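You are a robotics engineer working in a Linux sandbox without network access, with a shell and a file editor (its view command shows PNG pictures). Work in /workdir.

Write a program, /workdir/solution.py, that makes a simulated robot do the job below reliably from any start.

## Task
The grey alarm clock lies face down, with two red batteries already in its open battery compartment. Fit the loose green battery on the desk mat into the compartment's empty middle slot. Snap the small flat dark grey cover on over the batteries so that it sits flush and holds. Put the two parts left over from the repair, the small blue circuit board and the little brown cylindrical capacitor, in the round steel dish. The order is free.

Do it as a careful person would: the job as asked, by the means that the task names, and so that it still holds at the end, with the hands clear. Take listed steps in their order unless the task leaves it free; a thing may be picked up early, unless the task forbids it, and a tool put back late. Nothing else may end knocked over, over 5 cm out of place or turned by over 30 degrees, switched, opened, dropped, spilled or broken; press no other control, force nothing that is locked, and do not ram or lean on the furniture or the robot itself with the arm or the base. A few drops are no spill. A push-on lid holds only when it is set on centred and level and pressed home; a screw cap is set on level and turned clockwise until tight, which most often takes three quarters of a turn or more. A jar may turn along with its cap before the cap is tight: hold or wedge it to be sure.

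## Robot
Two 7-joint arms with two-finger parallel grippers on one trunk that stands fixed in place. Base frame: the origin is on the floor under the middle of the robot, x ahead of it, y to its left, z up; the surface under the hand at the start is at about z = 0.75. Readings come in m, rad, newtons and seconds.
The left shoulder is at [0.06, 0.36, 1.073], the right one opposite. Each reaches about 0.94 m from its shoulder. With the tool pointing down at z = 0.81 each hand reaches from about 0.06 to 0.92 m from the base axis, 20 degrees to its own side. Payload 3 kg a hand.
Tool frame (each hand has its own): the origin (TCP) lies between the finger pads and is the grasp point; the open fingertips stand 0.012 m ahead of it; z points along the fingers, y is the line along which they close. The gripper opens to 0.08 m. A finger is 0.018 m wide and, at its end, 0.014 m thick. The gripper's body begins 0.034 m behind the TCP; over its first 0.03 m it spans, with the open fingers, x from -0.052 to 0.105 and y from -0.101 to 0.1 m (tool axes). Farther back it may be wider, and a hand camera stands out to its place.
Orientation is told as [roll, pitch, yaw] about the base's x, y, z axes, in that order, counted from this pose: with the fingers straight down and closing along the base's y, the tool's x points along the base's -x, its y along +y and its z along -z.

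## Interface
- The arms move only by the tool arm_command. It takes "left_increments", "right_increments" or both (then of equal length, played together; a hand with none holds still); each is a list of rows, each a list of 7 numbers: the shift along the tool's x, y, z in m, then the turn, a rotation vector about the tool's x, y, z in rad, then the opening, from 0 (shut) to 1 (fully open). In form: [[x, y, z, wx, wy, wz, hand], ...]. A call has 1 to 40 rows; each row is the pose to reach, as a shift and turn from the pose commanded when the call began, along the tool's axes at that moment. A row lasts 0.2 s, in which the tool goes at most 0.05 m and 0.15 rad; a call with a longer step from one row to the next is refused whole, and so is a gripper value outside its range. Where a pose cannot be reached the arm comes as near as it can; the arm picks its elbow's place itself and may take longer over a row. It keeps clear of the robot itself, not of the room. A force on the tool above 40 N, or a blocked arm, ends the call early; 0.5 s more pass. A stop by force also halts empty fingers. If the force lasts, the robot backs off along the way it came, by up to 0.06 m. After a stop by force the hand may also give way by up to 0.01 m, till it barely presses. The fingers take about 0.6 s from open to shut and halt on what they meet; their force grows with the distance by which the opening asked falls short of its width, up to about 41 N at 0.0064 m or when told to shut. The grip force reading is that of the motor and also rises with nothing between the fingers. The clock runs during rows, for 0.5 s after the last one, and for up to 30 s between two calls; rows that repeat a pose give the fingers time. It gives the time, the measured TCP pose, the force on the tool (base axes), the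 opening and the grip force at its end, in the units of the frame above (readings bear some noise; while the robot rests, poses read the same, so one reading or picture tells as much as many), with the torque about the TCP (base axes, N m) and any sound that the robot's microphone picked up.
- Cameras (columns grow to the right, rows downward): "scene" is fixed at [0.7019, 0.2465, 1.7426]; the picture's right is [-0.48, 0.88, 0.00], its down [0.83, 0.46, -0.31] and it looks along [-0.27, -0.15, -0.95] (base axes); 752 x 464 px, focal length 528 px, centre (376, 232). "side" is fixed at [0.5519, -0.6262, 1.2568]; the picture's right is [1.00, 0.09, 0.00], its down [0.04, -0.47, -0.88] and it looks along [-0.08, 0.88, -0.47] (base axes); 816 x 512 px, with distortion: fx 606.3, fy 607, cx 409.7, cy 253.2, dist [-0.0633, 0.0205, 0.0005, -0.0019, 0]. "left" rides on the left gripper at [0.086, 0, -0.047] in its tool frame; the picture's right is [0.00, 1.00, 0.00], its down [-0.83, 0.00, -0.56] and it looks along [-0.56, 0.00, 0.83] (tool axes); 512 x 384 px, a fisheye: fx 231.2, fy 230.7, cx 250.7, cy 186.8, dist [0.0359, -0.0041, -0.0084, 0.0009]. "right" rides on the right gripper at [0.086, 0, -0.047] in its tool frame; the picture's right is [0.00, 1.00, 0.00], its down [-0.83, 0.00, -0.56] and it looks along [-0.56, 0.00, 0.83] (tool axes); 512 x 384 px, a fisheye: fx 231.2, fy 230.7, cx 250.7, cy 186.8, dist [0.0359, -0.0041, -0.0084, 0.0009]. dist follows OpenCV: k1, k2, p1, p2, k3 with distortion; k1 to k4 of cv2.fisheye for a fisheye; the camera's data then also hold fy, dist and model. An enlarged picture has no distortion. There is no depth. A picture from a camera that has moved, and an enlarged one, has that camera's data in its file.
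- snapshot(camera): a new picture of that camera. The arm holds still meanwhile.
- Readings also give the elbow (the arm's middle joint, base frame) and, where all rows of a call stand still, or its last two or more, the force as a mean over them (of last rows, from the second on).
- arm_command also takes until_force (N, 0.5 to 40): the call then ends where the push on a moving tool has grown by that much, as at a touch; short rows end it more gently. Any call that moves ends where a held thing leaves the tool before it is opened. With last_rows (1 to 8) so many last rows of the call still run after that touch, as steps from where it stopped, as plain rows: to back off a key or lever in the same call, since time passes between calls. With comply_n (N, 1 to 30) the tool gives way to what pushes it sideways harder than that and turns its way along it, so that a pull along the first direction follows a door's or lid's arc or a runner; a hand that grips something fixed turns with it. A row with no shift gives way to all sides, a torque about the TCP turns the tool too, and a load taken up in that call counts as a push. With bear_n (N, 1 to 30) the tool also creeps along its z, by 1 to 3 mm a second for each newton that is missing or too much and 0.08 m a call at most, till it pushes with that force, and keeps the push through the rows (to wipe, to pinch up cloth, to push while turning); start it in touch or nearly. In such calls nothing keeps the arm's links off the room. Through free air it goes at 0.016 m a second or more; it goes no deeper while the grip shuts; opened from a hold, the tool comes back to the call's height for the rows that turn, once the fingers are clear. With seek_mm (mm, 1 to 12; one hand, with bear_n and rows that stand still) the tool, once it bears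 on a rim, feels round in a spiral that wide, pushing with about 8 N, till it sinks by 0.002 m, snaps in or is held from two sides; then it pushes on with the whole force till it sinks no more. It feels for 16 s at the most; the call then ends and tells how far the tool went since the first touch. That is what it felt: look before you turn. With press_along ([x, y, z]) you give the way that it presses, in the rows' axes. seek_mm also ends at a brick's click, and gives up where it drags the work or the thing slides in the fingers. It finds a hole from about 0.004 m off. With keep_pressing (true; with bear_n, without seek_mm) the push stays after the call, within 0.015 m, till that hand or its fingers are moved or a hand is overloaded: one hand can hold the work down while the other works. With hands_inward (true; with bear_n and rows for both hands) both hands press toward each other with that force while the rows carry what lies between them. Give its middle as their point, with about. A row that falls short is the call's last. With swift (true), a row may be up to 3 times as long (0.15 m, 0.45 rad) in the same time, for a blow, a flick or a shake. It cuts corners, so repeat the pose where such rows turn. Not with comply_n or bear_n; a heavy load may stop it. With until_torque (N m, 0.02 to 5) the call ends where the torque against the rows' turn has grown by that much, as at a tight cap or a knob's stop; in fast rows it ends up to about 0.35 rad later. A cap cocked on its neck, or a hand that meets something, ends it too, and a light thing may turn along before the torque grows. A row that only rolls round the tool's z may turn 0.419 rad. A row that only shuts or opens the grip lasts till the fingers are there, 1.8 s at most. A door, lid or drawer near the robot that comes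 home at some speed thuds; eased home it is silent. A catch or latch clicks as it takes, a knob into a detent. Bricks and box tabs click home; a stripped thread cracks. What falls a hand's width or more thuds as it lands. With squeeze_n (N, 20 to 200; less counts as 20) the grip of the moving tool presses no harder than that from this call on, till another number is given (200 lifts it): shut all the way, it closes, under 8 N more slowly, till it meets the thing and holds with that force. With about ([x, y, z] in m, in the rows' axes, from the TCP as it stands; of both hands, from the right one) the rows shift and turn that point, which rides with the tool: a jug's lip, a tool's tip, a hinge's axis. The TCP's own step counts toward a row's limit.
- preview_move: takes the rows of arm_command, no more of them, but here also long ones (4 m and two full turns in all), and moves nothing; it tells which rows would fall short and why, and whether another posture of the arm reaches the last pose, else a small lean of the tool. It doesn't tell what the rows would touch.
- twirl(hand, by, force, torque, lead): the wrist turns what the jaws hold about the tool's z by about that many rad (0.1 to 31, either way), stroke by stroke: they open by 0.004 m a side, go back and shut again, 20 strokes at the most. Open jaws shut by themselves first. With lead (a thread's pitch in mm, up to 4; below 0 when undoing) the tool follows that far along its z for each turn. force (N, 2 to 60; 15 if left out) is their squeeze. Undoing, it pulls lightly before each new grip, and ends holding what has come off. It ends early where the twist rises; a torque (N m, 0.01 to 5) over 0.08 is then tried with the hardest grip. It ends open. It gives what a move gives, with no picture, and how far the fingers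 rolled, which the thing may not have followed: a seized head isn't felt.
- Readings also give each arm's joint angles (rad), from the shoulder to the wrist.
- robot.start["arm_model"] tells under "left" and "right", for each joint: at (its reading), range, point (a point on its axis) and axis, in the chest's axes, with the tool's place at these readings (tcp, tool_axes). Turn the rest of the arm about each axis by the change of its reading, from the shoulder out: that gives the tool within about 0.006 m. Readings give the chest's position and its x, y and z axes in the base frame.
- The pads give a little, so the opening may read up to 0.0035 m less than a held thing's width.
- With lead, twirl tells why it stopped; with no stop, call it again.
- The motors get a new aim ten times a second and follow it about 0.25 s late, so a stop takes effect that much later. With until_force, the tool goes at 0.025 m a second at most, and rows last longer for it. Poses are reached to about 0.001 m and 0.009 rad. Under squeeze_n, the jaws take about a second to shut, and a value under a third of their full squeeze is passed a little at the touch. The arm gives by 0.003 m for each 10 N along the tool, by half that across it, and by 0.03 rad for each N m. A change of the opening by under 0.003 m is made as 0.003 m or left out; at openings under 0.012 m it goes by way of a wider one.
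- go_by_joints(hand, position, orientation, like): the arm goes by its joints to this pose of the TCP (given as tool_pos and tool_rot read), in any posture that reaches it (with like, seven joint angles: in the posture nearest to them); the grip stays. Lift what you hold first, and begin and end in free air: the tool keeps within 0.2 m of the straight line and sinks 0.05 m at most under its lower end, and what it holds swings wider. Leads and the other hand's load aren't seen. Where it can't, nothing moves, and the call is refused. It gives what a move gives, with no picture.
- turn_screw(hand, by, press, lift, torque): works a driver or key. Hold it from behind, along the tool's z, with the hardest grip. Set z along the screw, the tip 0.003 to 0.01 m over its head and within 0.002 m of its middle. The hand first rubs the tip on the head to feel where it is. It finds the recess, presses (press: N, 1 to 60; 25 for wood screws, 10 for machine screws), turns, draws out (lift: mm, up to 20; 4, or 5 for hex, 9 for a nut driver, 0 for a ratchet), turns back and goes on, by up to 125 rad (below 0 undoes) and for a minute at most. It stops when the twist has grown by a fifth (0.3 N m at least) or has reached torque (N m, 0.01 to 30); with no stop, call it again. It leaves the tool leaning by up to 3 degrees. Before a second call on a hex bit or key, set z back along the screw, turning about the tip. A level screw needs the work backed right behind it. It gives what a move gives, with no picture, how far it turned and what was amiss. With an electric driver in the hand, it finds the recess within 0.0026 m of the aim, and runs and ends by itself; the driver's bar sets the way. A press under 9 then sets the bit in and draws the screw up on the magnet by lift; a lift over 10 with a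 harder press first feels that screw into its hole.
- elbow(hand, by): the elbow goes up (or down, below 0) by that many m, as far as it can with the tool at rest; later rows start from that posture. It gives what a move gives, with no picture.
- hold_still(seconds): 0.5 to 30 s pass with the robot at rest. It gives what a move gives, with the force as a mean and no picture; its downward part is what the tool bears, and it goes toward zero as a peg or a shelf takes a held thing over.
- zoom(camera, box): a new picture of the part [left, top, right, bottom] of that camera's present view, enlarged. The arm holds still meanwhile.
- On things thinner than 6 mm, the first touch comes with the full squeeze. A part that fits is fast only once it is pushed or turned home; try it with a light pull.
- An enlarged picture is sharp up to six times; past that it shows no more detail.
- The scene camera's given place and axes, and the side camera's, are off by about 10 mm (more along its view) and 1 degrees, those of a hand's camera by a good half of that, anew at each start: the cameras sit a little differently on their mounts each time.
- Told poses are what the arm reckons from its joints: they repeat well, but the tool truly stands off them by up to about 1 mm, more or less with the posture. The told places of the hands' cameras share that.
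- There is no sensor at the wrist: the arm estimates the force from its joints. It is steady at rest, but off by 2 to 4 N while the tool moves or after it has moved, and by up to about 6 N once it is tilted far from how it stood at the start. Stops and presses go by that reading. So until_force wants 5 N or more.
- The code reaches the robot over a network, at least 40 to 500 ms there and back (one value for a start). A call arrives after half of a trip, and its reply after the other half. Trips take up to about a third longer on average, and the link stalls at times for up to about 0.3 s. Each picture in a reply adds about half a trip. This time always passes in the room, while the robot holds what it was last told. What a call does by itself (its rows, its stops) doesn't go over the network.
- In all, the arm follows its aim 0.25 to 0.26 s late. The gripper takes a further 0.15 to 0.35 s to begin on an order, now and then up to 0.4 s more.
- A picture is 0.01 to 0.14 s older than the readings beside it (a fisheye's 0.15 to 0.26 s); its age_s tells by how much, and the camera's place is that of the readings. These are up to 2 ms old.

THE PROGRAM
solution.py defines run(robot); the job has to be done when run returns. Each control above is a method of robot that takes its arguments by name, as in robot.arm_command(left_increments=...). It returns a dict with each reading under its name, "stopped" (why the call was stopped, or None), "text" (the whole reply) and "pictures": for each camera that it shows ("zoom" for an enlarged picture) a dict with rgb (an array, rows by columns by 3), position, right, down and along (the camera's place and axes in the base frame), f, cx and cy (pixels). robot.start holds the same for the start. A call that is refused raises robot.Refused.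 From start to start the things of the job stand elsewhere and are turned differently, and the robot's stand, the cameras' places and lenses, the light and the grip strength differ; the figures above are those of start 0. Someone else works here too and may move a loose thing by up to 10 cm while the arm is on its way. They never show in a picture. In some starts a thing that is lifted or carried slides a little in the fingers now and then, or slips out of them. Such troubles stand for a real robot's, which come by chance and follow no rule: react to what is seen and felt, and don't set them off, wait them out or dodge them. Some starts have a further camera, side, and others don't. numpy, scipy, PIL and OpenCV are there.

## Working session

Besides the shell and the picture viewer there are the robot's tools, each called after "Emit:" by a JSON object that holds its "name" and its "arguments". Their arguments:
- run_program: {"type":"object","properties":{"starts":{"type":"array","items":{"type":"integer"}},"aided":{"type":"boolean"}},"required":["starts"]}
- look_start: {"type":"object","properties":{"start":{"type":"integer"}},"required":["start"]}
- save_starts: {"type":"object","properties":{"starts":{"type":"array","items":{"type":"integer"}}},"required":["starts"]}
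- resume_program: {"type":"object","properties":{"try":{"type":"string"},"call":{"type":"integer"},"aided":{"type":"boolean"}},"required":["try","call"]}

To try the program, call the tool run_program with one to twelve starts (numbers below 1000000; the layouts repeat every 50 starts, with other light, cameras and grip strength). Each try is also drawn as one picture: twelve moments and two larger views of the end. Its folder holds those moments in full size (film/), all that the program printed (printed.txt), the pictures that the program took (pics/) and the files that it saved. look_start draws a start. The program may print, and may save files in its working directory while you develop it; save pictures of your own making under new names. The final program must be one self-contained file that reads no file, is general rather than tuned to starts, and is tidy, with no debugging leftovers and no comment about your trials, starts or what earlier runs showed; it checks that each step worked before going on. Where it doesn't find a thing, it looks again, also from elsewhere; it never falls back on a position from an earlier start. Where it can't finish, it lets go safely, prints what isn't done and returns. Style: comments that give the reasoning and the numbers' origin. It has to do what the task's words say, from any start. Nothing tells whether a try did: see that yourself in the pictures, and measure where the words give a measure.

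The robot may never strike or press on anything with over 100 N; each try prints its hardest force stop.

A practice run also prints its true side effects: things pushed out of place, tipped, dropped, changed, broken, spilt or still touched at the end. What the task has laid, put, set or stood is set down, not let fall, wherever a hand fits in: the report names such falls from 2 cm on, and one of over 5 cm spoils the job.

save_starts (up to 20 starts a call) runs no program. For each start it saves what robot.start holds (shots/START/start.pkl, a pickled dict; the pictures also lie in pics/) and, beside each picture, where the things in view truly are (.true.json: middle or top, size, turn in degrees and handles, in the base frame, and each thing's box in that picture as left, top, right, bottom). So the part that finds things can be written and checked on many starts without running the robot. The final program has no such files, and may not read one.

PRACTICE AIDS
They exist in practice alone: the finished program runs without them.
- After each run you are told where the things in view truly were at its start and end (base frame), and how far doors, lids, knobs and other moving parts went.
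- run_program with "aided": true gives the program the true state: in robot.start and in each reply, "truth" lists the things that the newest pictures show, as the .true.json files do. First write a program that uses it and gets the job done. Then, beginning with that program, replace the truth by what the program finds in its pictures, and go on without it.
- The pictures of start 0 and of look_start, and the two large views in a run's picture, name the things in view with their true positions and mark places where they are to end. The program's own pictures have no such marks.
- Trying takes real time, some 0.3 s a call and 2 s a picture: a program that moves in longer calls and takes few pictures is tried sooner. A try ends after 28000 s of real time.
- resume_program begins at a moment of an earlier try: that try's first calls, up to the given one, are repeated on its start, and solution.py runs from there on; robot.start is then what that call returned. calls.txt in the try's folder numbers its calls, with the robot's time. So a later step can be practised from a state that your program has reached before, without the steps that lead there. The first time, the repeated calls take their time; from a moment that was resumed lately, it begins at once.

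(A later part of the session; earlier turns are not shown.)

View /workdir/tmp/three.png

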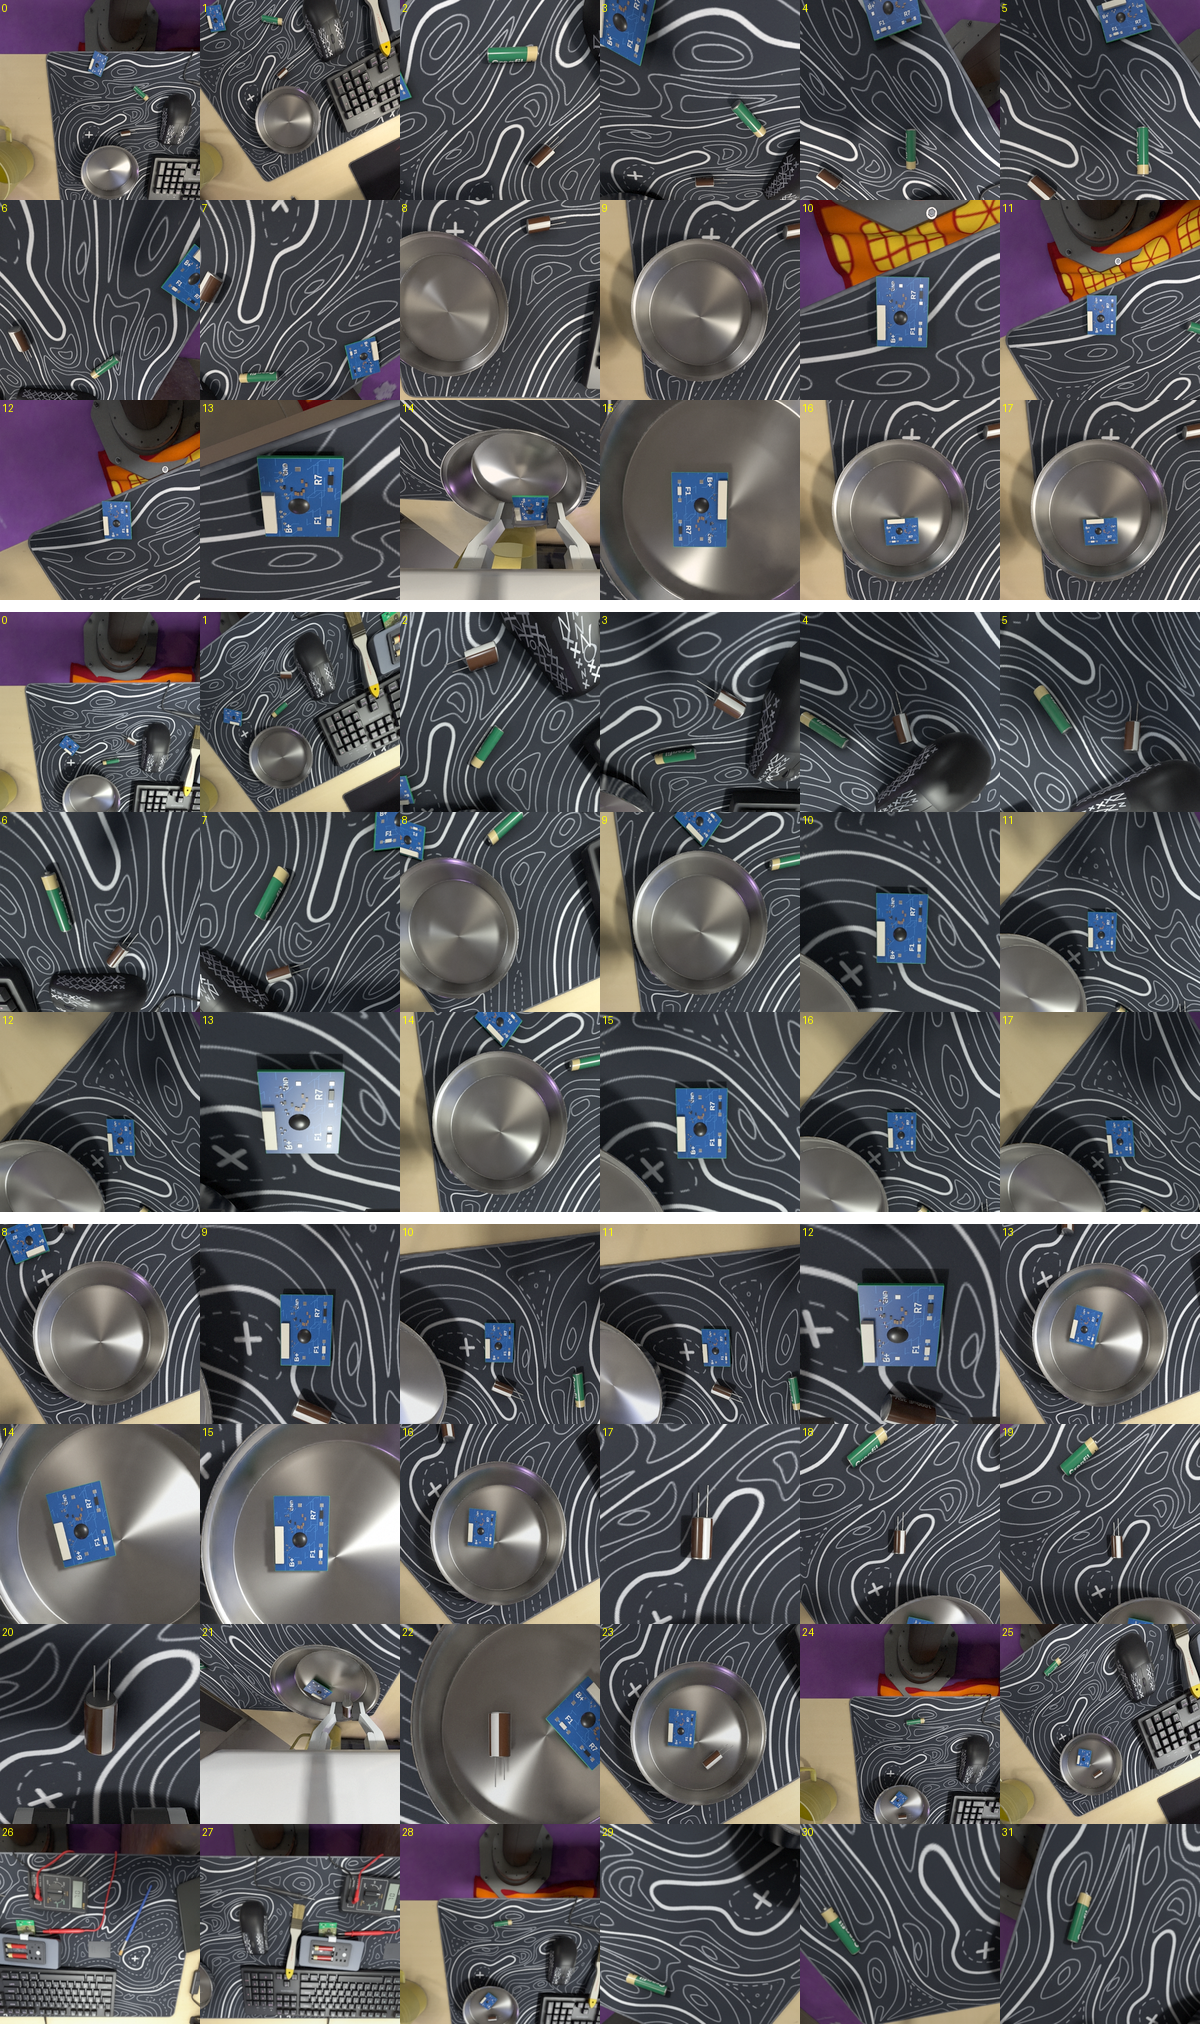

